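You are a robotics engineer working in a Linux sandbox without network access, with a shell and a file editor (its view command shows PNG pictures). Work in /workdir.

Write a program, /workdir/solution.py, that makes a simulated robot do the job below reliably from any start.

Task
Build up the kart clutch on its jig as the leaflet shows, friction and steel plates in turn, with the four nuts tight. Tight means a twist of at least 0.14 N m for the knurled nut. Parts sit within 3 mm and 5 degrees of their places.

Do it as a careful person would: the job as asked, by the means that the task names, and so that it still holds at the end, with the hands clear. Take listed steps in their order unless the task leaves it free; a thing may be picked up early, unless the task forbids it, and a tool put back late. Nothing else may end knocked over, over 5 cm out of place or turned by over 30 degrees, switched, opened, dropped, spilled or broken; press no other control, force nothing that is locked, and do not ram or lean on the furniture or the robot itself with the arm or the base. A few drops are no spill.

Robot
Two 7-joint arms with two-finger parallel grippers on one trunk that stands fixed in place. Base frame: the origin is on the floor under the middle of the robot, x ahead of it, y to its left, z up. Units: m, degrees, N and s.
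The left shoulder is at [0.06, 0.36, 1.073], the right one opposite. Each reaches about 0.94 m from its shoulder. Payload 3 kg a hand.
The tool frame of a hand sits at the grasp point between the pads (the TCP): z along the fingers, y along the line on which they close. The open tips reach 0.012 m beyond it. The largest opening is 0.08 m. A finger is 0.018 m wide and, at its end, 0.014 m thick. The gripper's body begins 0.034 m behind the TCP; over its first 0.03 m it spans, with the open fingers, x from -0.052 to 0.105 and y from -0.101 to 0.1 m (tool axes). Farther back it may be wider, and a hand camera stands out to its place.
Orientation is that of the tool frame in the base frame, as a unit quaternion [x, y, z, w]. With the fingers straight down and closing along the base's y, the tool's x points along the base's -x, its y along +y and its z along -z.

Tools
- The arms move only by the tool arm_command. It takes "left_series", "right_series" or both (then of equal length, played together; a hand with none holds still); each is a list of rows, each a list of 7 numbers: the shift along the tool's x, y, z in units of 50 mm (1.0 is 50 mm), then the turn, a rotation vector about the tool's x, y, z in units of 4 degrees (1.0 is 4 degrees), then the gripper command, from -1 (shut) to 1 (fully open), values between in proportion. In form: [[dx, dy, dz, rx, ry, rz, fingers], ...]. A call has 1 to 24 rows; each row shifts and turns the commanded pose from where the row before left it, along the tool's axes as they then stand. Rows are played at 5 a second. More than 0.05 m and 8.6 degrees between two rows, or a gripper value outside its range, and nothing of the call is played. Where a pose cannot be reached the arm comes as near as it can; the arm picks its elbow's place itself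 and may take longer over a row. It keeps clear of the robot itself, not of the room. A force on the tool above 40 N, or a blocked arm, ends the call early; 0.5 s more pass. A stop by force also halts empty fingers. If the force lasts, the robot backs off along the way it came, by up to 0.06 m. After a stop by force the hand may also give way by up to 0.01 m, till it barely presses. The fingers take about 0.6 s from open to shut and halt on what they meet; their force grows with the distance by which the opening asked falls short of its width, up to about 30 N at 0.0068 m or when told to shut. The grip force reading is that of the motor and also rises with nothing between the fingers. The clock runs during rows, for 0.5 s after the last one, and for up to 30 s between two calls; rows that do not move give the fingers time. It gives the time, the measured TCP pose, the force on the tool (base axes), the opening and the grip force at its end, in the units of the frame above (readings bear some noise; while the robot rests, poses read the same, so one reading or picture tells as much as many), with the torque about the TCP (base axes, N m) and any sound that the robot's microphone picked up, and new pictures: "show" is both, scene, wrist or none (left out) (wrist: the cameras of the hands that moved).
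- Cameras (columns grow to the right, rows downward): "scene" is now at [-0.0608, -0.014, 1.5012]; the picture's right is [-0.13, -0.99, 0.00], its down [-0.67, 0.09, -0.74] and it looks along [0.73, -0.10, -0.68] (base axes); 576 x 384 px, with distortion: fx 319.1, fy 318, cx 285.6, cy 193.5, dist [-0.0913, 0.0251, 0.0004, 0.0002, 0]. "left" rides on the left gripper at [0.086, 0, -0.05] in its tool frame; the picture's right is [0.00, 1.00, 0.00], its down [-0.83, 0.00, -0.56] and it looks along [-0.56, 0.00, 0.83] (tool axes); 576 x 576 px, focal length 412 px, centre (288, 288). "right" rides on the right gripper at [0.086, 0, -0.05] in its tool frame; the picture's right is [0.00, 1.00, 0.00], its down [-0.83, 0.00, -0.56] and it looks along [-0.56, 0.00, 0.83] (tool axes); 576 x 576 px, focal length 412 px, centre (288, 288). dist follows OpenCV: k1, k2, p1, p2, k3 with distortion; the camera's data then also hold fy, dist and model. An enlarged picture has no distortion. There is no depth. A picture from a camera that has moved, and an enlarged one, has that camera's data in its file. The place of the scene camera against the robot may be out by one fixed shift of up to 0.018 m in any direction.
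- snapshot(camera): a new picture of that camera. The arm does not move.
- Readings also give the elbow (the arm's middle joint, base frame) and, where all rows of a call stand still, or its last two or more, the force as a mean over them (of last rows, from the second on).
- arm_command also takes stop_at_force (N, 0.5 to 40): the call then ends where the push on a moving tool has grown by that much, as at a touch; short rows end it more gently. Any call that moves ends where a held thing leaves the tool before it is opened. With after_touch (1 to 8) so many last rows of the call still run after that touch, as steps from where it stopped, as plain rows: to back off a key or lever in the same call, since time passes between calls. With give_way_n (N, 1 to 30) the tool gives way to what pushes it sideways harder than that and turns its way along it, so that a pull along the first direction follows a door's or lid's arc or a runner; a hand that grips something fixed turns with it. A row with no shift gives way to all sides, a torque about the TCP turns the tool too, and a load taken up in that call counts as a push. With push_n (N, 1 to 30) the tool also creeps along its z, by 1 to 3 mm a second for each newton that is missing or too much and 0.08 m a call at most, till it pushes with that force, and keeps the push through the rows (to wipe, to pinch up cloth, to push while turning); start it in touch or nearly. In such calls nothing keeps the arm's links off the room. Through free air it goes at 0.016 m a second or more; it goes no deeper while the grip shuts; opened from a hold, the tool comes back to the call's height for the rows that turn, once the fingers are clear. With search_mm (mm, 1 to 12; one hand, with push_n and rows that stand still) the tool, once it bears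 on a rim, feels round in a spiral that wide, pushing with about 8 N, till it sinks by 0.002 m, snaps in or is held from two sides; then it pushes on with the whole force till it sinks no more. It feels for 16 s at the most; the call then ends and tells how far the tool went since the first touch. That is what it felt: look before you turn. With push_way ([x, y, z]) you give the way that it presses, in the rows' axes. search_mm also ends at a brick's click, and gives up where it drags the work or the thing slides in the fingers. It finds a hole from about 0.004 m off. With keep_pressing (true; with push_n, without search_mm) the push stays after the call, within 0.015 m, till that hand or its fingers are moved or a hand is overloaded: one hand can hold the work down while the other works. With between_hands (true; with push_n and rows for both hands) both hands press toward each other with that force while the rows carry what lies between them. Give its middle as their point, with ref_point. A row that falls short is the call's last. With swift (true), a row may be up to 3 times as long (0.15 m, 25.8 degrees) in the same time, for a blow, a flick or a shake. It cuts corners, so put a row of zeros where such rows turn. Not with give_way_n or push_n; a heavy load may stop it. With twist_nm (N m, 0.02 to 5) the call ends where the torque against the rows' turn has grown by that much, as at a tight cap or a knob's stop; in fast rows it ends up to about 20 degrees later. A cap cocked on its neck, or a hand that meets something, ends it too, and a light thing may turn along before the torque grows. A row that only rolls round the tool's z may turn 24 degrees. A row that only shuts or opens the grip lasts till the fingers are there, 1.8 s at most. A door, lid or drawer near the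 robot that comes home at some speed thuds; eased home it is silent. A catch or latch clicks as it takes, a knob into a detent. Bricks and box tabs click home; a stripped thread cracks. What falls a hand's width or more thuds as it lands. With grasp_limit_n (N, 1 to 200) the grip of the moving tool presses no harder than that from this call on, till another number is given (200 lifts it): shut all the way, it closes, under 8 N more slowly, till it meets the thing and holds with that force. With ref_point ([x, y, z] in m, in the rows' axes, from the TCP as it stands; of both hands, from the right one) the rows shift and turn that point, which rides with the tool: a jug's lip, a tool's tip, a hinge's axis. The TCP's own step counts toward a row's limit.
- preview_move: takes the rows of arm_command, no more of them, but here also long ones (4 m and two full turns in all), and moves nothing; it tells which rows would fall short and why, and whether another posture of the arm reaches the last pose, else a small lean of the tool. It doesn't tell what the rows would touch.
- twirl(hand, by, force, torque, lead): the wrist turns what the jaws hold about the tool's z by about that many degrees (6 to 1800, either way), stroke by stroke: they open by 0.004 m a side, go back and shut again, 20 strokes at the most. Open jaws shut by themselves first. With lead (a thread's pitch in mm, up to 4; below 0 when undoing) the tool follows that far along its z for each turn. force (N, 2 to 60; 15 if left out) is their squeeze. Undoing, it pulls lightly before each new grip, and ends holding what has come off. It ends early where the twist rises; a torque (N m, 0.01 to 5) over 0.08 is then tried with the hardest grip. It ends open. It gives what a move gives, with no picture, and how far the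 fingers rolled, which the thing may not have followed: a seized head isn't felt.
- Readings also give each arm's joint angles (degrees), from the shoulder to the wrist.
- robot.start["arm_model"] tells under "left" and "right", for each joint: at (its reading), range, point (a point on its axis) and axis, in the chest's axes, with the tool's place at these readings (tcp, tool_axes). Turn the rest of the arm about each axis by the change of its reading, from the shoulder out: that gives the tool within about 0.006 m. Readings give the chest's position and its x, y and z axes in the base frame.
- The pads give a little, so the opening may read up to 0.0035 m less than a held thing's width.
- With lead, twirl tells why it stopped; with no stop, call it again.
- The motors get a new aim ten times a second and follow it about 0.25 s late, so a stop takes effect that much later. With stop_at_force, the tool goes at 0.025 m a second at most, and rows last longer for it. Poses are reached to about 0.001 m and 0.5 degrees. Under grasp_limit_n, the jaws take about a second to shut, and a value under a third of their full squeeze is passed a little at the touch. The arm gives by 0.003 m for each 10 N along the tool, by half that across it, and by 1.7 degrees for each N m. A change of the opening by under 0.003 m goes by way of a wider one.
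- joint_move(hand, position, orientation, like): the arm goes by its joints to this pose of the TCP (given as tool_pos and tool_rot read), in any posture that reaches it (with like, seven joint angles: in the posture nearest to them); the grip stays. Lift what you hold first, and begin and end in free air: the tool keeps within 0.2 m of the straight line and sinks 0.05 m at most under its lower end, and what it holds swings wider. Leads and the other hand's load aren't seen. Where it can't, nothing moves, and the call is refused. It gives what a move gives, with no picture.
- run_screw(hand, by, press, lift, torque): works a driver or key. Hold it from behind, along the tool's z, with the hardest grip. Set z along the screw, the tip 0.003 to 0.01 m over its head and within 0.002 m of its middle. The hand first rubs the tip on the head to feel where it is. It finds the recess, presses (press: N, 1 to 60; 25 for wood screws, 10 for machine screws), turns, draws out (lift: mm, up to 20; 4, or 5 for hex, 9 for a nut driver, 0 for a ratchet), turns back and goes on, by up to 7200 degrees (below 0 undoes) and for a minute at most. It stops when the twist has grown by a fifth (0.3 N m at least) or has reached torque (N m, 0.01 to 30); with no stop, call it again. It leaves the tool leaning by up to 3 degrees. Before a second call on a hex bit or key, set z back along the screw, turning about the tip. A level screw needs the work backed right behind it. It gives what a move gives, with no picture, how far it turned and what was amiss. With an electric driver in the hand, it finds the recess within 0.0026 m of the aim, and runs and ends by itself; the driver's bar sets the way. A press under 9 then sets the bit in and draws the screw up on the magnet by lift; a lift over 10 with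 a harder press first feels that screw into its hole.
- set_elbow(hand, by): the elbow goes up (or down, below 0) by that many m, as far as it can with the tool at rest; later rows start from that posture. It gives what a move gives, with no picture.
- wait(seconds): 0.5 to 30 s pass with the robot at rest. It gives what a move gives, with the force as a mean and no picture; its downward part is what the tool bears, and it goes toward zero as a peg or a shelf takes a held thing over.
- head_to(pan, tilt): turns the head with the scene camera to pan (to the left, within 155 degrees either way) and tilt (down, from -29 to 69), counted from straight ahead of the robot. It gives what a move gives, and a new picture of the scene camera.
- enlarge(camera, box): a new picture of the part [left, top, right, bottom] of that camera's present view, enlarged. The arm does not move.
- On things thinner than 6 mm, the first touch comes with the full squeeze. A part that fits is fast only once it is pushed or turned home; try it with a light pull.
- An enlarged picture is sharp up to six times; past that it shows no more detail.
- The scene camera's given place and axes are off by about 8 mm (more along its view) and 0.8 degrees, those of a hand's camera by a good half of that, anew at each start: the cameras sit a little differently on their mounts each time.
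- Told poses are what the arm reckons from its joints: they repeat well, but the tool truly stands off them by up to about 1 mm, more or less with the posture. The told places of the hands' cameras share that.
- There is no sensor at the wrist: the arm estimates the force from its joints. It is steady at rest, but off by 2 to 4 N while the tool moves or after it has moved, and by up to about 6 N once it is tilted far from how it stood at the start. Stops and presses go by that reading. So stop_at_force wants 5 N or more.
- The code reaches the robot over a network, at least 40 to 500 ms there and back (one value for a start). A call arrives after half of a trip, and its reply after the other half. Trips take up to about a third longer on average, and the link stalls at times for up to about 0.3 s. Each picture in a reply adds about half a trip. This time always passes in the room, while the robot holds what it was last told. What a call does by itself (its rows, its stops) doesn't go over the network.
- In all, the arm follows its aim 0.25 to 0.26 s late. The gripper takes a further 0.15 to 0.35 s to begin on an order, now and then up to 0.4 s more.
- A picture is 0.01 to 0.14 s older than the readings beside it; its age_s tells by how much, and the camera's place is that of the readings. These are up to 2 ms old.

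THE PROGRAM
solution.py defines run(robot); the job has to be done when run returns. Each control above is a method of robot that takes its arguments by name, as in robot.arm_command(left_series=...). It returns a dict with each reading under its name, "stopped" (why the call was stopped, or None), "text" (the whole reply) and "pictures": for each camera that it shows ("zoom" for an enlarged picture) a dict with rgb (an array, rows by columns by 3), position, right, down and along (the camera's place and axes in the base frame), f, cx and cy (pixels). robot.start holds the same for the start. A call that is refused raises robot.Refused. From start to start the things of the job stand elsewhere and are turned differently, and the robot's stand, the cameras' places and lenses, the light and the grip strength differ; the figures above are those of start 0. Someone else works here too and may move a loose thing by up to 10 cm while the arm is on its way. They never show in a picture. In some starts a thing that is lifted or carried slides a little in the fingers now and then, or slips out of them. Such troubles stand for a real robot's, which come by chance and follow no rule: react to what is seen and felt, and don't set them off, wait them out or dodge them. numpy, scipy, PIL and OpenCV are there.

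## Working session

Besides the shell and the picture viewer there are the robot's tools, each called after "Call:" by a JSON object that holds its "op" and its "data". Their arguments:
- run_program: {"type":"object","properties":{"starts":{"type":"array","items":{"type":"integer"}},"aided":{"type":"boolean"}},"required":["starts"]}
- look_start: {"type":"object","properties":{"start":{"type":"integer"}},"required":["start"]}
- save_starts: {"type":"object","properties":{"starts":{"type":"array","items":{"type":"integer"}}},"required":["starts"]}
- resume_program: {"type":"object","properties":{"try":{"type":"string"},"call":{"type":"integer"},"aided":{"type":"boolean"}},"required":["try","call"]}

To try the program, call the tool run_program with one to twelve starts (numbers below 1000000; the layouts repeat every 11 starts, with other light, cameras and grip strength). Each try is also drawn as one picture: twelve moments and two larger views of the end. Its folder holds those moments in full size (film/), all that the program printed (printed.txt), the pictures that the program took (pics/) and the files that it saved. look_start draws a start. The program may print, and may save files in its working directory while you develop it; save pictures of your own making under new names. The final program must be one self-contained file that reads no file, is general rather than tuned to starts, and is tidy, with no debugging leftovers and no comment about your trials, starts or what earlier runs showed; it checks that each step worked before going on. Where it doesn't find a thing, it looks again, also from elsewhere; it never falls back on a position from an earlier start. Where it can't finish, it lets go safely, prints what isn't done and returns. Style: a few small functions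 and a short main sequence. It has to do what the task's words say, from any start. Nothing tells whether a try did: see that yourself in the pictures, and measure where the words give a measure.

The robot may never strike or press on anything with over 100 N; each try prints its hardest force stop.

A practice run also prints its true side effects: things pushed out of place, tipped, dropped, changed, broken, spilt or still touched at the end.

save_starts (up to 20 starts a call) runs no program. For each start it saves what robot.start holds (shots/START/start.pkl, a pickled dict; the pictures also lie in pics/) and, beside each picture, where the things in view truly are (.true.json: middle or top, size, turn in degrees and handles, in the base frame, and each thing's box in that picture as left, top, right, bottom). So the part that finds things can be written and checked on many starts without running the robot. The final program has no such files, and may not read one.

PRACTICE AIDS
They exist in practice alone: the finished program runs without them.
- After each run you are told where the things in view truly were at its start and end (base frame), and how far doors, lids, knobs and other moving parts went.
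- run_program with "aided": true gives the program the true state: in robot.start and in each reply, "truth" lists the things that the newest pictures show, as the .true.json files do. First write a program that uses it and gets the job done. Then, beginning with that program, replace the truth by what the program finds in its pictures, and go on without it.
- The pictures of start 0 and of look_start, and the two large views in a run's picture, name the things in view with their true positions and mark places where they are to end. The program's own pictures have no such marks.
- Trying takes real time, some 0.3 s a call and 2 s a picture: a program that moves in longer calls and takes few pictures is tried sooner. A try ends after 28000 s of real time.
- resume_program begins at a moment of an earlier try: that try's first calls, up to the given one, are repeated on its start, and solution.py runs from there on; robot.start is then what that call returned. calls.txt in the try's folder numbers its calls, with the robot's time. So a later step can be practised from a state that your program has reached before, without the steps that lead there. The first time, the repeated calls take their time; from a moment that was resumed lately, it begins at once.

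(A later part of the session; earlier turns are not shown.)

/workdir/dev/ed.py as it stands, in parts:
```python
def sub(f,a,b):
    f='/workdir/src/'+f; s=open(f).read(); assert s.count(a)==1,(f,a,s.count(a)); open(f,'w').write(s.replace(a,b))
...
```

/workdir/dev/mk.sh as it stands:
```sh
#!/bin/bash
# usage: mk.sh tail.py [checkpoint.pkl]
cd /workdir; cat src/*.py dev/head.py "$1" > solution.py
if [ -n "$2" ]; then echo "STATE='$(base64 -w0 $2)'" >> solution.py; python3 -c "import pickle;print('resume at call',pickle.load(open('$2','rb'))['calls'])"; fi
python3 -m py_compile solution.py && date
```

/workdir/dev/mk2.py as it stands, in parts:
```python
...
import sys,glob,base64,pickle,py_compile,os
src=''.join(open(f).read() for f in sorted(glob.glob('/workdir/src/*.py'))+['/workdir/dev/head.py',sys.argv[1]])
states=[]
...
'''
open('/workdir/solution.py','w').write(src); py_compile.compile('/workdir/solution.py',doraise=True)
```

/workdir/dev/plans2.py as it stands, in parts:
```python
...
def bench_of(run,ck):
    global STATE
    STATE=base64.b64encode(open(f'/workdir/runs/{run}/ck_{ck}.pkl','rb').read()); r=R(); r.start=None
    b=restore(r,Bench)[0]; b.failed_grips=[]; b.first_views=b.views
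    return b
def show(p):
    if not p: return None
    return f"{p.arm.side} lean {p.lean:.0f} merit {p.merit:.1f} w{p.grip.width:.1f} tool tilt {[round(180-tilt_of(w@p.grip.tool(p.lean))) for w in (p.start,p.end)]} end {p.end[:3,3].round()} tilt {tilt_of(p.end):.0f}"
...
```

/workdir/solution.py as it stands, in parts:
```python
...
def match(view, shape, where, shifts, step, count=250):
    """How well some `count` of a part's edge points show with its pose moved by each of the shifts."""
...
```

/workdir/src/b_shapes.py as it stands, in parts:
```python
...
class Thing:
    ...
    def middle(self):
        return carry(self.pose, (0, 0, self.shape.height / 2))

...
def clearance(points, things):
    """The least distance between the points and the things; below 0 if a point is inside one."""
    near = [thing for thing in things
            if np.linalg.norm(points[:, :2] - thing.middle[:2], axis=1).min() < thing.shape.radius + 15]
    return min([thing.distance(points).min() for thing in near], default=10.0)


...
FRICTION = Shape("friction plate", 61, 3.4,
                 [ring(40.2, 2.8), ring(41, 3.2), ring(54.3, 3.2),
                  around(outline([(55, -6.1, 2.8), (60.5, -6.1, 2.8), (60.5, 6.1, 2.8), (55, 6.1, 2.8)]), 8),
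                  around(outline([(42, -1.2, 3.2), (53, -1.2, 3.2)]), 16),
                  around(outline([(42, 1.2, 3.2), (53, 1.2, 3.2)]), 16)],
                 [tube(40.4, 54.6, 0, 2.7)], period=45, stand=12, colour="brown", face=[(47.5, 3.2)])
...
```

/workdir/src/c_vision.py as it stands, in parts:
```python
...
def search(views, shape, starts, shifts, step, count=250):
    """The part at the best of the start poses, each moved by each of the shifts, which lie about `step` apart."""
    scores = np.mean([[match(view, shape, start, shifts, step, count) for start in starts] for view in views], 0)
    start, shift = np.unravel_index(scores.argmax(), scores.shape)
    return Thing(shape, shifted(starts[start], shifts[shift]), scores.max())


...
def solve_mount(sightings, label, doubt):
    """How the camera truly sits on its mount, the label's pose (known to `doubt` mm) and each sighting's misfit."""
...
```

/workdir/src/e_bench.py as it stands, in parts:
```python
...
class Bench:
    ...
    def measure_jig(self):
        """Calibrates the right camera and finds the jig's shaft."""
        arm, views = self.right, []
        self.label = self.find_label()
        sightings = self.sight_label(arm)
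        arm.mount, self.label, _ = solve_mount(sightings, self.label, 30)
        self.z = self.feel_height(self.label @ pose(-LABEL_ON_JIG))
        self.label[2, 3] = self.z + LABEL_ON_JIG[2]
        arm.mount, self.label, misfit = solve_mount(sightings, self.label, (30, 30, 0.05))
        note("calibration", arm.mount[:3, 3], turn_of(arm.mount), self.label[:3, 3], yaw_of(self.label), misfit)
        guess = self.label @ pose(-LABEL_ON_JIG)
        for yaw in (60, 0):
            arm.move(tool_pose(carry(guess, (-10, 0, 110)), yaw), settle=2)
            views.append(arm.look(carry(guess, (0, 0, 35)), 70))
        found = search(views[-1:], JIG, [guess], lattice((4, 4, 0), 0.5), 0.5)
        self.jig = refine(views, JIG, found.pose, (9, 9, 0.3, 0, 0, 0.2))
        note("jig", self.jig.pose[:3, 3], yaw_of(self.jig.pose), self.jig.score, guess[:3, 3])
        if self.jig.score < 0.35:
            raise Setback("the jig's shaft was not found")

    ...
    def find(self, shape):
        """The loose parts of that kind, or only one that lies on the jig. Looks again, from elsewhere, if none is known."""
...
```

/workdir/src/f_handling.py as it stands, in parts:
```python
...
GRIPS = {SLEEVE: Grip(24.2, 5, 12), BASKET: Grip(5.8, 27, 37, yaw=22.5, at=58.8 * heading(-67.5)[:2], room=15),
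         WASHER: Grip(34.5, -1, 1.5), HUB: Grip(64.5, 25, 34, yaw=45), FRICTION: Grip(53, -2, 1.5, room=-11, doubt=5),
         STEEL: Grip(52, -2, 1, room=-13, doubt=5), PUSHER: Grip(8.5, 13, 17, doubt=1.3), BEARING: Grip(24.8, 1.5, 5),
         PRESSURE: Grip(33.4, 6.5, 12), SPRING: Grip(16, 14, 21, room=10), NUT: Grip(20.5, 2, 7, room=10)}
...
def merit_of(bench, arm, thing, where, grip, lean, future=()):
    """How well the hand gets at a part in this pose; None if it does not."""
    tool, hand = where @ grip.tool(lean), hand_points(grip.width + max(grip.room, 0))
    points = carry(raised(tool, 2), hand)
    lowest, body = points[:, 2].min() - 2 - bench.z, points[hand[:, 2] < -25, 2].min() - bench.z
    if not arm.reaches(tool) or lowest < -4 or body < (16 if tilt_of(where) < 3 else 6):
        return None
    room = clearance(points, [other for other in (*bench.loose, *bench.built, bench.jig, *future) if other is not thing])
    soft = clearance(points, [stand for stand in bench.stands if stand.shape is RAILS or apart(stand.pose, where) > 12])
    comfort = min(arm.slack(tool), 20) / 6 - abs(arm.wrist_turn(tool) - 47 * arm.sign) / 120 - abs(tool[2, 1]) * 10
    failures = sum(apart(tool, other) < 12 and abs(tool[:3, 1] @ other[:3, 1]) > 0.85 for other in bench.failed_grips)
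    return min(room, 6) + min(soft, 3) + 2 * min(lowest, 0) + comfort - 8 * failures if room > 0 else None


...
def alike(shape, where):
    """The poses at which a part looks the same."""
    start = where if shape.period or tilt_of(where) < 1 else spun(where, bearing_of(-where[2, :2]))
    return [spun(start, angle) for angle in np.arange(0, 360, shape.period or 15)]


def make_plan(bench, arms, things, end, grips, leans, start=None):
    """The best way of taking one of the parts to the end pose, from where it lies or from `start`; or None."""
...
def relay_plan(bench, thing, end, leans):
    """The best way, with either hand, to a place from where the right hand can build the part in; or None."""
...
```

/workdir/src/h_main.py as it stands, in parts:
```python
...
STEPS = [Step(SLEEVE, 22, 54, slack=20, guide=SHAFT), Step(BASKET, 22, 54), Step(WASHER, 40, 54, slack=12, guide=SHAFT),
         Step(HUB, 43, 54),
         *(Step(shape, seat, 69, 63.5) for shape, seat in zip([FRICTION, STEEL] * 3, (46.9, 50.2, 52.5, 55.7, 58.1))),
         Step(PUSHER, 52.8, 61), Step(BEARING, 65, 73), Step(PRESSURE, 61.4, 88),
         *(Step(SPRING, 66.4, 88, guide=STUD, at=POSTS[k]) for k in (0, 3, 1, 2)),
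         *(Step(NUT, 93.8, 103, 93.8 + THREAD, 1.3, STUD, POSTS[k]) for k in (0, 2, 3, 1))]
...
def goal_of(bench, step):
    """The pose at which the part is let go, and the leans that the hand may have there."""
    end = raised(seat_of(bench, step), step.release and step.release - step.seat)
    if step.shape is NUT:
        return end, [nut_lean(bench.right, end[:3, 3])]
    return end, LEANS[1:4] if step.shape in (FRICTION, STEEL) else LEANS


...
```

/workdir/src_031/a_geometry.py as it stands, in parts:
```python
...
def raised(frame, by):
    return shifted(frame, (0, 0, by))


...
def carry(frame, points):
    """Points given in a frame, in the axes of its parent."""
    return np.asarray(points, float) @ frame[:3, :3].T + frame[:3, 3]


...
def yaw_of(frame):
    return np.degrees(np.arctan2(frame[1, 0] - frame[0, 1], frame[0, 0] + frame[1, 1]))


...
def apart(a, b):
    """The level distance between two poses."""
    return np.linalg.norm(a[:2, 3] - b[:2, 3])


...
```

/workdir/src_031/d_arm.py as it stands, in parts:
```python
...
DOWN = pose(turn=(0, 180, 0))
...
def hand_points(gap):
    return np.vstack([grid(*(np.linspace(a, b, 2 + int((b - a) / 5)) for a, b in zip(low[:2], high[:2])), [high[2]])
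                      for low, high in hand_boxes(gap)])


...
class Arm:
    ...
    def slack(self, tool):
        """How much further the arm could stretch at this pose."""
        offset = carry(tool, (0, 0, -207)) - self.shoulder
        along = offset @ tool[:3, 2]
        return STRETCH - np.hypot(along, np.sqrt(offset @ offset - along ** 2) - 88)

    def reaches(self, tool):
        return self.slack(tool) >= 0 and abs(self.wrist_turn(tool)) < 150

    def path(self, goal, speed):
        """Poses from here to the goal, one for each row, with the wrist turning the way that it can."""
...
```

```bash
cd /workdir; for s in 39 46; do grep -n "missed the friction" -B12 -A14 runs/031_start$s/log.txt | cut -c1-230; echo ======; done
```

```text
80-[206 470s w893] line up [ 0.22 -0.73  0.2 ]
81-[210 480s w904] shut 53.2 0.0 [-0.58 -0.33 -0.4 ] [1.4 0.  0.5]
82-[213 486s w912] in hand steel plate [ 836.41 -172.24  850.99] yaw -0.3 tilt 0.3 q 0.60 [ 0.45 -0.68 -0.51] [-0.08 -0.06  0.13] T[837, -172, 851, 854] y-90.0 t0
83-[215 491s w919] lowered [ 0.23  0.11 -0.22] [0.5 0.2 2.1]
84-[219 496s w930] seat steel plate [ 834.67 -170.84  790.05] yaw -0.4 tilt 0.6 q 0.63 [-0.4  -0.35 -0.05] [0.63, 0.66] True T[835, -170, 790, 792] y-90.0 t0
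85-[219 496s w931]   again clutch basket [ 834.26 -171.52  762.13] yaw 0.3 tilt 0.3 q 0.66 [-0.07 -0.2   0.02]
86-[219 496s w931]   again clutch hub [ 835.05 -170.76  782.45] yaw -0.3 tilt 0.1 q 0.64 [-0.01 -0.26  0.01]
87-[219 496s w931] CK 6
88-[219 496s w931] PICK friction plate right lean 10 merit 10.1 yaws 41 0 tilt 0.0  53
89-[223 504s w939] hover friction plate [655.5  203.23 751.9 ] yaw 40.6 tilt 0.0 q 0.71 [-0.09  0.97  0.  ] T[655, 204, 752, 755] y-94.0 t0
90-[224 507s w942] line up [-0.58 -0.4   0.1 ]
91-[228 513s w949] shut 80.0 0.1 [ 0.42 -1.    2.42] [ 0.9 -1.   1.9]
92:[229 514s w950] SETBACK the fingers missed the friction plate
93-[236 528s w964] seat friction plate [ 834.32 -171.49  792.37] yaw 0.3 tilt 0.3 q 0.25 [ 0.06  0.03 -0.03] [0.25, 0.25] False T[835, -170, 787, 790] y-90.0 t0
94-[240 534s w971] seat friction plate [ 834.29 -171.34  792.3 ] yaw 0.1 tilt 0.4 q 0.19 [ 0.04  0.17 -0.1 ] [0.19, 0.2] False T[835, -170, 787, 790] y-90.0 t0
95-[251 576s w1060] examined friction plate [685.63 173.93 751.39] yaw -1.9 tilt 0.0 q 0.60 [ 0.02  0.63 -0.51] T[685, 175, 752, 756] y-95.0 t0 2 10
96-[251 576s w1060] survey 20 [(' plate', 842, 14, 0.65), ('ed nut', 607, -134, 0.79), ('ed nut', 625, -73, 0.75), ('ed nut', 632, -264, 0.75), ('ed nut', 627, -198, 0.74), ('spring', 681, -89, 0.72), ('spring', 680, -134, 0.69), 
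97-[251 576s w1060] PICK friction plate right lean 10 merit 12.52 yaws 43 0 tilt 0.0  53
98-[254 595s w1075] hover friction plate [685.87 174.24 751.39] yaw 40.2 tilt 0.0 q 0.67 [0.24 0.31 0.  ] T[685, 175, 752, 756] y-95.0 t0
99-[257 606s w1086] shut 56.0 0.1 [0.16 0.09 0.03] [0.9 0.4 1.5]
100-[259 609s w1091] DROP friction plate 0.6 [759.23   1.36 852.78]
101-[260 611s w1093] TEXT arm_command chest axes: [[1.0, 0.0, 0.0], [0.0, 1.0, 0.0], [0.0, 0.0, 1.0]] | head pan, tilt: [-8.0, 42.6] | heard: thud
102-[261 613s w1095] SETBACK it was dropped for a test
103-[268 625s w1108] seat friction plate [ 834.33 -171.47  792.15] yaw 0.5 tilt 0.4 q 0.23 [ 0.07  0.05 -0.25] [0.23, 0.23] False T[835, -170, 787, 790] y-90.0 t0
104-[272 631s w1115] seat friction plate [ 834.3  -171.34  792.54] yaw 0.2 tilt 0.4 q 0.18 [0.05 0.17 0.14] [0.18, 0.24] False T[835, -170, 787, 790] y-90.0 t0
105-[283 680s w1257] examined friction plate [ 834.8  -171.1   804.15] none T[835, -170, 787, 790] y-90.0 t0 2 0
106-[287 705s w1282] examined friction plate [763.59   1.96 749.54] yaw -1.0 tilt 8.7 q 0.69 [ 4.82  4.99 -5.38] T[763, 2, 735, 770] y-113.0 t11 2 3
======
70-[177 351s w698] shut 53.1 0.1 [-0.95 -0.42 -0.8 ] [ 0.7  1.5 -0.2]
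71-[181 356s w707] in hand steel plate [ 836.65 -171.52  853.16] yaw -0.1 tilt 0.4 q 0.63 [ 0.4  -0.2  -0.04] [0.14 0.05 0.19] T[836, -171, 853, 856] y-90.0 t0
72-[182 359s w709] line up [-0.    0.89  0.06]
73-[185 362s w714] lowered [ 0.2  -0.01  0.16] [0.3 0.  0.8]
74-[189 366s w724] seat steel plate [ 834.96 -170.15  789.98] yaw -0.1 tilt 0.3 q 0.66 [-0.22  0.32 -0.12] [0.66, 0.66] True T[835, -170, 790, 792] y-90.0 t0
75-[189 366s w724]   again clutch basket [ 835.45 -170.12  762.57] yaw -0.5 tilt 0.4 q 0.67 [ 0.01  0.01 -0.02]
76-[189 366s w724]   again clutch hub [ 835.21 -170.5   782.68] yaw 0.2 tilt 0.3 q 0.65 [ 0.03 -0.03 -0.01]
77-[189 366s w724] CK 6
78-[189 366s w724] PICK friction plate right lean 10 merit 8.86 yaws 39 0 tilt 0.0  53
79-[193 372s w732] hover friction plate [669.65 195.74 751.9 ] yaw 39.0 tilt 0.0 q 0.72 [0.82 0.4  0.  ] T[669, 196, 752, 755] y-96.0 t0
80-[194 375s w734] line up [-0.69 -0.64 -0.4 ]
81-[198 380s w739] shut 80.0 0.1 [0.21 0.26 2.12] [-0.1  0.6  1.4]
82:[199 381s w741] SETBACK the fingers missed the friction plate
83-[206 393s w753] seat friction plate [ 835.4  -170.15  792.08] yaw -0.9 tilt 0.1 q 0.23 [-0.05 -0.03 -0.32] [0.23, 0.26] False T[836, -170, 787, 790] y-89.0 t0
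84-[210 398s w758] seat friction plate [ 835.4  -170.08  792.22] yaw -0.6 tilt 0.7 q 0.20 [-0.04  0.04 -0.18] [0.2, 0.23] False T[836, -170, 787, 790] y-89.0 t0
85-[221 435s w831] examined friction plate [699.05 164.3  751.63] yaw -3.1 tilt 0.0 q 0.78 [ 0.08  0.17 -0.27] T[699, 164, 752, 756] y-93.0 t0 2 2
86-[221 435s w831] survey 20 [(' plate', 680, -515, 0.68), ('ed nut', 596, -156, 0.82), (' plate', 858, 19, 0.65), ('ed nut', 602, -252, 0.75), ('ed nut', 618, -212, 0.73), ('ed nut', 634, -94, 0.71), (' plate', 839, 176, 0.54), (
87-[223 443s w838] PICK friction plate left lean 0 merit 24.0 yaws 42 -8 tilt 0.0  53
88-[226 448s w844] hover friction plate [696.87 164.63 751.63] yaw -3.2 tilt 0.0 q 0.63 [-2.17  0.33 -0.  ] T[699, 164, 752, 756] y-93.0 t0
89-[229 458s w852] shut 56.0 0.1 [ 0.43  0.37 -0.13] [ 2.1  0.2 -0.1]
90-[232 462s w859] in hand friction plate [652.43  36.66 852.62] yaw -8.1 tilt 0.2 q 0.61 [ 0.81  0.47 -0.51] [-0.11  0.    0.09] T[653, 36, 853, 857] y-143.0 t0
91-[234 468s w865] lowered [ 0.03 -0.63  0.02] [0.5 0.9 0.3]
92-[240 478s w874] PICK friction plate right lean 4 merit 17.52 yaws -8 0 tilt 0.0  53
93-[243 485s w883] hover friction plate [653.27  35.73 751.9 ] yaw -8.1 tilt 0.0 q 0.72 [ 0.95 -0.78  0.  ] T[653, 36, 752, 755] y-143.0 t0
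94-[244 488s w886] line up [-0.74 -0.41 -0.5 ]
95-[248 497s w894] shut 56.0 0.0 [ 0.06  0.19 -0.2 ] [-1.1  1.  -0.8]
96-[251 501s w901] in hand friction plate [ 835.92 -169.53  851.62] yaw -0.6 tilt 0.6 q 0.66 [ 0.47 -0.33  0.33] [-0.02  0.25 -0.03] T[835, -169, 851, 855] y-135.0 t0
======
```

```bash
cd /workdir; grep -h "PICK friction\|PICK steel" -A2 runs/02[67]_start*/log.txt runs/031_start*/log.txt | grep -v "^--" | awk '/PICK/{p=$0} /hover/{h=$0} /shut/{print p; print "    " h; print "    " $0}' | python3 -c "
import sys,re
L=sys.stdin.read().split('\n')
for i in range(0,len(L)-2,3):
    p,h,s=L[i:i+3]
    z=float(re.search(r'\[([^\]]*)\] yaw',h).group(1).split()[2])
    if z<746: print(re.sub(r'.*PICK ','',p)[:70],'z',z,re.sub(r'.*shut','',s))
"
```

```text
(no output)
```

```bash
cd /workdir; sed -n '222,230p' runs/031_start39/calls.txt | cut -c1-260; echo; sed -n '193,200p' runs/031_start46/calls.txt | cut -c1-260; ls runs/031_start39 | grep -v "^k0\|^ck_\|^s0"; echo; grep -h " shut " runs/02[67]_start*/log.txt runs/031_start*/log.txt | python3 -c "
import sys,re,numpy as np
z=[float(re.findall(r'\[([^\]]*)\]',l)[1].split()[2]) for l in sys.stdin]
z=np.array(z); print(len(z),np.percentile(z,[1,50,90,95,99]),np.sort(z)[-25:])"; grep -B3 " shut .* [12]\.[0-9]* *\] \[" runs/02[67]_start*/log.txt runs/031_start*/log.txt | grep "PICK\|shut" | cut -c1-170 | tail -50
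```

```text
222 503.6 s arm_command
223 503.9 s enlarge
224 506.9 s arm_command
225 508.2 s arm_command
226 509.6 s arm_command
227 511.1 s arm_command
228 512.7 s arm_command
229 514.2 s arm_command
230 515.5 s arm_command

193 372.4 s enlarge
194 375.0 s arm_command
195 375.8 s arm_command
196 377.0 s arm_command
197 378.2 s arm_command
198 379.6 s arm_command
199 381.0 s arm_command
200 381.9 s arm_command
calls.txt
film
film.png
log.txt
pics
printed.txt
solution.py

487 [-0.8     0.06    0.744   1.185   1.9308] [1.2  1.27 1.28 1.3  1.3  1.3  1.3  1.3  1.3  1.3  1.3  1.31 1.4  1.5
 1.5  1.5  1.6  1.68 1.7  1.9  2.12 2.12 2.22 2.42 2.62]
runs/026_start35/log.txt:[201 412s w642] shut 55.9 0.0 [-0.02  1.42  2.12] [-1.9  2.   3.6]
runs/027_start13/log.txt-[117 246s w521] PICK thrust washer right lean 4 merit 18.67 yaws 15 15 tilt 0.0
runs/027_start13/log.txt:[123 256s w533] shut 34.4 22.2 [-0.24  0.61  1.4 ] [ 0.6 -0.4  2.4]
runs/027_start14/log.txt-[101 219s w388] PICK thrust washer right lean 4 merit 18.89 yaws 15 15 tilt 0.0
runs/027_start14/log.txt:[107 232s w398] shut 34.6 39.4 [ 0.23 -0.65  1.  ] [-1.7 -0.3  1.8]
runs/027_start16/log.txt-[112 236s w484] PICK thrust washer right lean 4 merit 18.3 yaws 15 15 tilt 0.0
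runs/027_start16/log.txt:[118 246s w493] shut 34.2 37.5 [0.67 0.61 1.2 ] [-0.2 -1.1 -1.2]
runs/027_start17/log.txt-[56 122s w310] PICK clutch spring right lean 0 merit 24.41 yaws 15 30 tilt 0.0
runs/027_start17/log.txt:[61 136s w320] shut 16.4 24.0 [ 0.44 -0.37  1.31] [-0.1  0.9  1. ]
runs/027_start17/log.txt-[154 336s w710] PICK thrust washer right lean 4 merit 18.44 yaws 0 15 tilt 0.0
runs/027_start17/log.txt:[160 347s w720] shut 34.7 24.0 [ 0.58 -0.29  1.1 ] [0.7 1.  1.4]
runs/027_start17/log.txt-[312 668s w1162] PICK friction plate right lean 10 merit 9.67 yaws 41 1 tilt 0.0
runs/027_start17/log.txt:[319 684s w1180] shut 53.9 0.1 [-0.09  0.11  2.62] [ 0.5  1.2 -0.3]
runs/027_start18/log.txt-[109 233s w513] PICK thrust washer right lean 4 merit 18.22 yaws 0 15 tilt 0.0
runs/027_start18/log.txt:[115 243s w524] shut 34.3 31.7 [-0.31  0.28  1.  ] [0.1 1.2 3. ]
runs/027_start18/log.txt-[135 302s w673] PICK thrust washer right lean 4 merit 18.22 yaws 0 15 tilt 0.0
runs/027_start18/log.txt:[141 313s w684] shut 34.3 31.8 [0.67 0.09 1.01] [0.2 0.4 0.1]
runs/027_start19/log.txt-[96 239s w520] PICK thrust washer right lean 4 merit 18.06 yaws 15 15 tilt 0.0
runs/027_start19/log.txt:[102 251s w532] shut 34.5 21.5 [0.18 0.23 1.1 ] [0.2 1.2 2.1]
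runs/027_start20/log.txt:[122 283s w523] shut 34.5 20.9 [-0.19  0.35  1.6 ] [-0.2 -0.5 -1.5]
runs/031_start37/log.txt-[90 207s w534] PICK thrust washer right lean 4 merit 17.43 yaws 45 15 tilt 0.0  34.5
runs/031_start37/log.txt:[96 218s w547] shut 34.6 37.7 [ 0.05 -0.11  1.3 ] [1.1 0.4 2.7]
runs/031_start38/log.txt-[117 242s w527] PICK thrust washer right lean 4 merit 18.12 yaws 15 15 tilt 0.0  34.5
runs/031_start38/log.txt:[123 253s w540] shut 34.0 41.6 [ 0.16 -0.31  1.7 ] [-1.9 -0.6  1.5]
runs/031_start39/log.txt-[46 119s w321] PICK clutch spring right lean 0 merit 24.57 yaws 15 30 tilt 0.0  16
runs/031_start39/log.txt:[51 134s w338] shut 16.0 41.2 [0.53 0.37 1.12] [-0.6 -0.8  3.4]
runs/031_start39/log.txt-[118 283s w653] PICK thrust washer right lean 4 merit 18.38 yaws 0 15 tilt 0.0  34.5
runs/031_start39/log.txt:[124 295s w665] shut 34.4 41.3 [ 0.02 -0.28  1.3 ] [ 0.1 -0.7  0.2]
runs/031_start39/log.txt-[219 496s w931] PICK friction plate right lean 10 merit 10.1 yaws 41 0 tilt 0.0  53
runs/031_start39/log.txt:[228 513s w949] shut 80.0 0.1 [ 0.42 -1.    2.42] [ 0.9 -1.   1.9]
runs/031_start40/log.txt-[98 192s w401] PICK thrust washer right lean 4 merit 18.5 yaws 0 15 tilt 0.0  34.5
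runs/031_start40/log.txt:[104 202s w417] shut 34.3 29.1 [-0.47  0.06  1.3 ] [-0.8 -1.1 -0.1]
runs/031_start40/log.txt-[125 263s w590] PICK thrust washer right lean 4 merit 18.5 yaws 0 15 tilt 0.0  34.5
runs/031_start40/log.txt:[131 274s w602] shut 34.3 29.6 [0.54 0.52 1.27] [-1.2  1.8  2.6]
runs/031_start41/log.txt-[78 170s w397] PICK thrust washer right lean 4 merit 18.78 yaws 15 15 tilt 0.0  34.5
runs/031_start41/log.txt:[84 182s w411] shut 34.3 26.4 [-0.12 -0.31  1.9 ] [-1.4  1.2  0.3]
runs/031_start42/log.txt-[106 224s w459] PICK thrust washer right lean 4 merit 18.73 yaws 15 15 tilt 0.0  34.5
runs/031_start42/log.txt:[112 236s w473] shut 34.2 31.2 [-0.23 -0.06  1.3 ] [1.2 1.2 1. ]
runs/031_start43/log.txt-[133 298s w687] PICK thrust washer right lean 4 merit 18.41 yaws 15 15 tilt 0.0  34.5
runs/031_start43/log.txt:[139 309s w700] shut 34.2 43.9 [ 0.43 -0.03  1.3 ] [-0.5 -0.1 -0.4]
runs/031_start44/log.txt-[76 165s w370] PICK thrust washer right lean 4 merit 18.64 yaws 15 15 tilt 0.0  34.5
runs/031_start44/log.txt:[82 177s w387] shut 34.2 26.0 [0.4  0.63 1.3 ] [-0.8  0.7  3.4]
runs/031_start45/log.txt-[662 1646s w2562] PICK clutch spring right lean 50 merit 21.35 yaws -156 0 tilt 95.9  16
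runs/031_start45/log.txt:[669 1665s w2582] shut 15.9 43.3 [0.15 0.14 1.15] [ 1.7 -0.5  3.7]
runs/031_start45/log.txt-[856 2118s w3159] PICK knurled nut right lean 0 merit 18.23 yaws 26 -1 tilt 9.64  20.5
runs/031_start45/log.txt:[862 2131s w3182] shut 20.4 44.0 [-0.07  1.25  1.68] [0.4 2.4 0.3]
runs/031_start46/log.txt-[98 182s w419] PICK thrust washer right lean 4 merit 17.63 yaws 15 15 tilt 0.0  34.5
runs/031_start46/log.txt:[104 192s w432] shut 34.2 41.6 [-0.39 -0.29  1.3 ] [0.6 0.7 3.5]
runs/031_start46/log.txt-[189 366s w724] PICK friction plate right lean 10 merit 8.86 yaws 39 0 tilt 0.0  53
runs/031_start46/log.txt:[198 380s w739] shut 80.0 0.1 [0.21 0.26 2.12] [-0.1  0.6  1.4]
```

```bash
cd /workdir; cat > dev/plans5.py <<'E'
__name__='x'
exec(open('/workdir/dev/plans2.py').read())
for run,ck in [('031_start39',6),('031_start46',6),('027_start17',8),('027_start17',6),('026_start35',6)]:
    b=bench_of(run,ck); step=STEPS[ck]; end,leans=goal_of(b,step)
    things=[t for t in b.loose if t.shape is FRICTION]
    p=make_plan(b,[b.right],things,end,[GRIPS[FRICTION]],leans)
    if not p: print(run,'none'); continue
    tool=p.start@p.grip.tool(p.lean); pts=carry(raised(tool,2),hand_points(p.grip.width))
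    st=min(b.stands,key=lambda s:apart(s.pose,tool))
    print(run,p.thing.middle,show(p),'tool yaw',round(yaw_of(tool@DOWN)),'rails yaw',round(yaw_of(st.pose)),'soft',clearance(pts,b.stands).round(1),clearance(pts-(0,0,2),b.stands).round(1),'slack',round(b.right.slack(tool),1))
    for w in alike(FRICTION,p.thing.pose):
        for lean in leans:
            tool=w@p.grip.tool(lean)
            if b.right.reaches(tool): print('    ',round(yaw_of(tool@DOWN)),lean,round(b.right.slack(tool),1),clearance(carry(tool,hand_points(53)),b.stands).round(1),merit_of(b,b.right,p.thing,w,p.grip,lean))
E
python3 dev/plans5.py; ls runs/031_start39/k0223* 
```

```text
031_start39 [655.59 202.26 753.6 ] right lean 10 merit 10.1 w53.0 tool tilt [10, 10] end [ 834. -172.  803.] tilt 0 tool yaw 41 rails yaw 84 soft 0.0 -2.0 slack 6.7
     41 10 6.7 -2.0 7.101444042954609
031_start46 [668.83 195.34 753.6 ] right lean 10 merit 8.9 w53.0 tool tilt [10, 10] end [ 835. -170.  803.] tilt 0 tool yaw 39 rails yaw 82 soft 0.0 -2.0 slack 1.7
     39 10 1.7 -2.0 6.254056715819278
027_start17 none
027_start17 [656.9  203.32 754.6 ] right lean 10 merit 9.7 w53.0 tool tilt [10, 10] end [ 836. -171.  804.] tilt 0 tool yaw 41 rails yaw 84 soft -0.0 -2.0 slack 5.3
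     41 10 5.3 -2.0 6.861300974518376
026_start35 [668.66 194.88 753.7 ] right lean 10 merit 9.2 w53.0 tool tilt [10, 10] end [ 835. -171.  804.] tilt 0 tool yaw 39 rails yaw 82 soft 0.0 -2.0 slack 2.4
     39 10 2.4 -2.0 6.380754384869679
runs/031_start39/k0223_034.jpg
runs/031_start39/k0223_034.pkl
```

```bash
cd /workdir; python3 - <<'E'
import sys; sys.path.insert(0,'dev')
from ed import *
sub('f_handling.py','''    comfort = min(arm.slack''','''    if grip.room < 0 and abs(lean) > 8 and min(lowest + 2, soft) < 1:
        return None
    comfort = min(arm.slack''')
sub('e_bench.py','''arm.mount, self.label, misfit = solve_mount(sightings, self.label, (30, 30, 0.05))''','''arm.mount, self.label, _ = solve_mount(sightings, self.label, (30, 30, 0.05))''')
sub('e_bench.py',''', yaw_of(self.label), misfit)''',''', yaw_of(self.label))''')
E
cat > dev/plans6.py <<'E'
__name__='x'
exec(open('/workdir/dev/plans2.py').read())
runs=sys.argv[1:]
for run in runs:
  for ck in (4,5,6,7,8):
    if not os.path.exists(f'/workdir/runs/{run}/ck_{ck}.pkl'): continue
    b=bench_of(run,ck); step=STEPS[ck]; end,leans=goal_of(b,step); t0=time.time()
    things=b.find(step.shape)
    p=make_plan(b,[b.right],things,end,[GRIPS[step.shape]],leans)
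    print(run,int(run.split('start')[1])%11,ck,step.shape.name,things[0].middle.round(),'direct '+show(p) if p else 'relay '+str(show(relay_plan(b,things[0],end,leans))),round(time.time()-t0),flush=True)
E
ls -d runs/02[67]_start*; export OMP_NUM_THREADS=1; (timeout 550 python3 dev/plans6.py 031_start39 031_start46 027_start17 026_start35 027_start12 027_start14 027_start15 > tmp/pa.txt 2>&1 & timeout 550 python3 dev/plans6.py 027_start16 027_start18 027_start19 027_start20 027_start21 027_start11 > tmp/pb.txt 2>&1; wait); cat tmp/pa.txt tmp/pb.txt | cut -c1-170
```

```text
runs/026_start11
runs/026_start15
runs/026_start23
runs/026_start27
runs/026_start32
runs/026_start35
runs/026_start36
runs/027_start12
runs/027_start13
runs/027_start14
runs/027_start16
runs/027_start17
runs/027_start18
runs/027_start19
runs/027_start20
031_start39 6 4 friction plate [643.  43. 754.] direct right lean 4 merit 18.2 w53.0 tool tilt [4, 4] end [ 834. -171.  803.] tilt 0 0
031_start39 6 5 steel plate [ 637. -359.  753.] direct right lean 4 merit 18.3 w52.0 tool tilt [4, 4] end [ 835. -170.  803.] tilt 0 0
031_start39 6 6 friction plate [656. 202. 754.] relay left lean 0 merit 24.4 w53.0 tool tilt [0, 0] end [643.  43. 752.] tilt 0 1
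031_start39 6 7 steel plate [ 650. -347.  753.] direct right lean 4 merit 17.9 w52.0 tool tilt [4, 4] end [ 835. -171.  803.] tilt 0 0
031_start39 6 8 friction plate [844. 174. 754.] relay left lean 7 merit 18.1 w53.0 tool tilt [7, 7] end [643.  43. 752.] tilt 0 1
031_start46 2 4 friction plate [652.  37. 754.] direct right lean 4 merit 17.6 w53.0 tool tilt [4, 4] end [ 835. -170.  803.] tilt 0 0
031_start46 2 5 steel plate [ 662. -356.  753.] direct right lean 4 merit 17.9 w52.0 tool tilt [4, 4] end [ 835. -170.  803.] tilt 0 0
031_start46 2 6 friction plate [669. 195. 754.] relay left lean 0 merit 24.4 w53.0 tool tilt [0, 0] end [652.  37. 752.] tilt 0 1
031_start46 2 7 steel plate [ 680. -515.  753.] direct right lean 4 merit 17.8 w52.0 tool tilt [4, 4] end [ 835. -171.  803.] tilt 0 0
031_start46 2 8 friction plate [839. 176. 754.] relay left lean 7 merit 18.8 w53.0 tool tilt [7, 7] end [652.  37. 752.] tilt 0 1
027_start17 6 4 friction plate [645.  44. 755.] direct right lean 4 merit 17.7 w53.0 tool tilt [4, 4] end [ 836. -171.  804.] tilt 0 0
027_start17 6 5 steel plate [ 638. -359.  754.] direct right lean 4 merit 18.1 w52.0 tool tilt [4, 4] end [ 836. -170.  804.] tilt 0 0
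027_start17 6 6 friction plate [657. 203. 755.] relay left lean 0 merit 24.4 w53.0 tool tilt [0, 0] end [645.  44. 753.] tilt 0 1
027_start17 6 7 steel plate [ 651. -347.  754.] direct right lean 4 merit 17.6 w52.0 tool tilt [4, 4] end [ 836. -170.  804.] tilt 0 0
027_start17 6 8 friction plate [845. 176. 754.] relay left lean 7 merit 17.9 w53.0 tool tilt [7, 7] end [645.  44. 753.] tilt 0 1
026_start35 2 4 friction plate [653.  36. 754.] direct right lean 4 merit 17.9 w53.0 tool tilt [4, 4] end [ 835. -171.  804.] tilt 0 0
026_start35 2 5 steel plate [ 662. -357.  753.] direct right lean 4 merit 18.1 w52.0 tool tilt [4, 4] end [ 835. -170.  804.] tilt 0 0
026_start35 2 6 friction plate [669. 195. 754.] relay left lean 0 merit 24.4 w53.0 tool tilt [0, 0] end [653.  36. 752.] tilt 0 1
026_start35 2 7 steel plate [ 681. -515.  753.] direct right lean 4 merit 17.9 w52.0 tool tilt [4, 4] end [ 836. -170.  804.] tilt 0 0
026_start35 2 8 friction plate [839. 177. 754.] relay left lean 7 merit 18.8 w53.0 tool tilt [7, 7] end [653.  36. 752.] tilt 0 1
027_start12 1 4 friction plate [690.  57. 754.] direct right lean 4 merit 18.1 w53.0 tool tilt [4, 4] end [ 835. -170.  804.] tilt 0 0
027_start12 1 5 steel plate [ 683. -404.  753.] direct right lean 4 merit 18.1 w52.0 tool tilt [4, 4] end [ 835. -171.  804.] tilt 0 0
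027_start12 1 6 friction plate [655. 213. 754.] relay left lean 0 merit 24.1 w53.0 tool tilt [0, 0] end [690.  57. 752.] tilt 0 1
027_start12 1 7 steel plate [ 706. -562.  753.] direct right lean 4 merit 18.0 w52.0 tool tilt [4, 4] end [ 836. -171.  804.] tilt 0 0
027_start12 1 8 friction plate [846. 187. 754.] relay left lean 7 merit 18.0 w53.0 tool tilt [7, 7] end [690.  57. 752.] tilt 0 1
027_start14 3 4 friction plate [678.  43. 753.] direct right lean 4 merit 17.8 w53.0 tool tilt [4, 4] end [ 835. -171.  803.] tilt 0 0
027_start14 3 5 steel plate [ 646. -386.  753.] direct right lean 4 merit 18.0 w52.0 tool tilt [4, 4] end [ 835. -170.  803.] tilt 0 0
027_start14 3 6 friction plate [653. 201. 753.] direct right lean 10 merit 12.0 w53.0 tool tilt [10, 10] end [ 835. -171.  803.] tilt 0 0
027_start14 3 7 steel plate [ 654. -546.  753.] direct right lean 4 merit 18.0 w52.0 tool tilt [4, 4] end [ 834. -171.  803.] tilt 0 0
027_start14 3 8 friction plate [820. 238. 753.] relay left lean 0 merit 24.2 w53.0 tool tilt [0, 0] end [678.  43. 752.] tilt 0 1
027_start16 5 4 friction plate [678.  73. 753.] direct right lean 4 merit 18.0 w53.0 tool tilt [4, 4] end [ 835. -170.  803.] tilt 0 0
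027_start16 5 5 steel plate [ 640. -391.  753.] direct right lean 4 merit 18.3 w52.0 tool tilt [4, 4] end [ 835. -171.  803.] tilt 0 0
027_start16 5 6 friction plate [684. 233. 753.] relay left lean 0 merit 24.4 w53.0 tool tilt [0, 0] end [678.  73. 752.] tilt 0 1
027_start16 5 7 steel plate [ 639. -550.  753.] direct right lean 4 merit 18.2 w52.0 tool tilt [4, 4] end [ 835. -171.  803.] tilt 0 0
027_start16 5 8 friction plate [834. 134. 753.] relay left lean 7 merit 17.5 w53.0 tool tilt [7, 7] end [678.  73. 752.] tilt 0 1
027_start18 7 4 friction plate [656.  51. 754.] direct right lean 4 merit 17.8 w53.0 tool tilt [4, 4] end [ 834. -170.  804.] tilt 0 0
027_start18 7 5 steel plate [ 660. -415.  754.] direct right lean 4 merit 17.8 w52.0 tool tilt [4, 4] end [ 835. -171.  804.] tilt 0 0
027_start18 7 6 friction plate [669. 211. 754.] relay left lean 0 merit 24.4 w53.0 tool tilt [0, 0] end [656.  51. 752.] tilt 0 1
027_start18 7 7 steel plate [ 722. -563.  754.] direct right lean 4 merit 17.7 w52.0 tool tilt [4, 4] end [ 835. -171.  804.] tilt 0 0
027_start18 7 8 friction plate [828. 143. 754.] relay left lean 7 merit 19.1 w53.0 tool tilt [7, 7] end [656.  51. 752.] tilt 0 1
027_start19 8 4 friction plate [665.  14. 754.] direct right lean 4 merit 17.7 w53.0 tool tilt [4, 4] end [ 835. -170.  804.] tilt 0 0
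027_start19 8 5 steel plate [ 676. -424.  754.] direct right lean 4 merit 17.9 w52.0 tool tilt [4, 4] end [ 835. -170.  804.] tilt 0 0
027_start20 9 4 friction plate [670.  19. 753.] direct right lean 4 merit 17.8 w53.0 tool tilt [4, 4] end [ 836. -170.  803.] tilt 0 0
027_start20 9 5 steel plate [ 651. -384.  753.] direct right lean 4 merit 18.2 w52.0 tool tilt [4, 4] end [ 835. -170.  803.] tilt 0 0
027_start20 9 6 friction plate [665. 179. 753.] direct right lean 7 merit 13.6 w53.0 tool tilt [7, 7] end [ 836. -170.  803.] tilt 0 0
027_start20 9 7 steel plate [ 643. -544.  753.] direct right lean 4 merit 18.0 w52.0 tool tilt [4, 4] end [ 836. -170.  803.] tilt 0 0
027_start20 9 8 friction plate [827. 167. 753.] relay left lean 0 merit 21.2 w53.0 tool tilt [0, 0] end [670.  19. 752.] tilt 0 1
```

```bash
cd /workdir; cat > dev/final.py <<'E'
import glob,re,ast,py_compile,builtins,sys
src=''.join(open(f).read() for f in sorted(glob.glob('/workdir/src/*.py')))
hook=re.compile(r'\s*(note\(|keep\(|\[keep\(|keep_survey\(|checkpoint\(|robot = Counted\()')
out=''.join(l for l in src.splitlines(True) if not hook.match(l)).rstrip()+'\n'
out=re.sub(r'\n+(# -{20,})',r'\n\n\n\1',out)
tree=ast.parse(out)
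names=[n for n in ast.walk(tree) if isinstance(n,ast.Name)]
loaded={n.id for n in names if isinstance(n.ctx,ast.Load)}|{n.attr for n in ast.walk(tree) if isinstance(n,ast.Attribute) and isinstance(n.ctx,ast.Load)}
defined={n.id for n in names if isinstance(n.ctx,ast.Store)}|{n.name for n in ast.walk(tree) if isinstance(n,(ast.FunctionDef,ast.ClassDef))}
defined|={(a.asname or a.name) for n in ast.walk(tree) if isinstance(n,(ast.Import,ast.ImportFrom)) for a in n.names}
defined|={n.attr for n in ast.walk(tree) if isinstance(n,ast.Attribute) and isinstance(n.ctx,ast.Store)}
args={a.arg for n in ast.walk(tree) if isinstance(n,ast.arguments) for a in n.args+[x for x in (n.vararg,n.kwarg) if x]}|{n.name for n in ast.walk(tree) if isinstance(n,ast.ExceptHandler)}
print('unused',defined-loaded)
print('undefined',{n.id for n in names if isinstance(n.ctx,ast.Load)}-defined-args-set(dir(builtins)))
for f in ast.walk(tree):
    if isinstance(f,ast.FunctionDef):
        ns=[n for n in ast.walk(f) if isinstance(n,ast.Name)]
        un=({n.id for n in ns if isinstance(n.ctx,ast.Store)}|{a.arg for a in f.args.args})-{n.id for n in ns if isinstance(n.ctx,ast.Load)}-{'_'}
        if un: print('unused local',f.name,un)
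print(len(out.splitlines()),'lines; longest',max(map(len,out.splitlines())),'over 120:',sum(len(l)>120 for l in out.splitlines()))
dest=sys.argv[1] if len(sys.argv)>1 else '/workdir/solution.py'
open(dest,'w').write(out); py_compile.compile(dest,doraise=True)
E
python3 dev/final.py tmp/final.py; sed -i 's/^SEED=2/SEED=3/' dev/t_drop2.py; rm -rf src_032; cp -r src src_032; dev/mk.sh dev/t_drop2.py
```

```text
unused {'run', '__init__', 'force', '_'}
undefined set()
1583 lines; longest 129 over 120: 19
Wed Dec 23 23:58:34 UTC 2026
```

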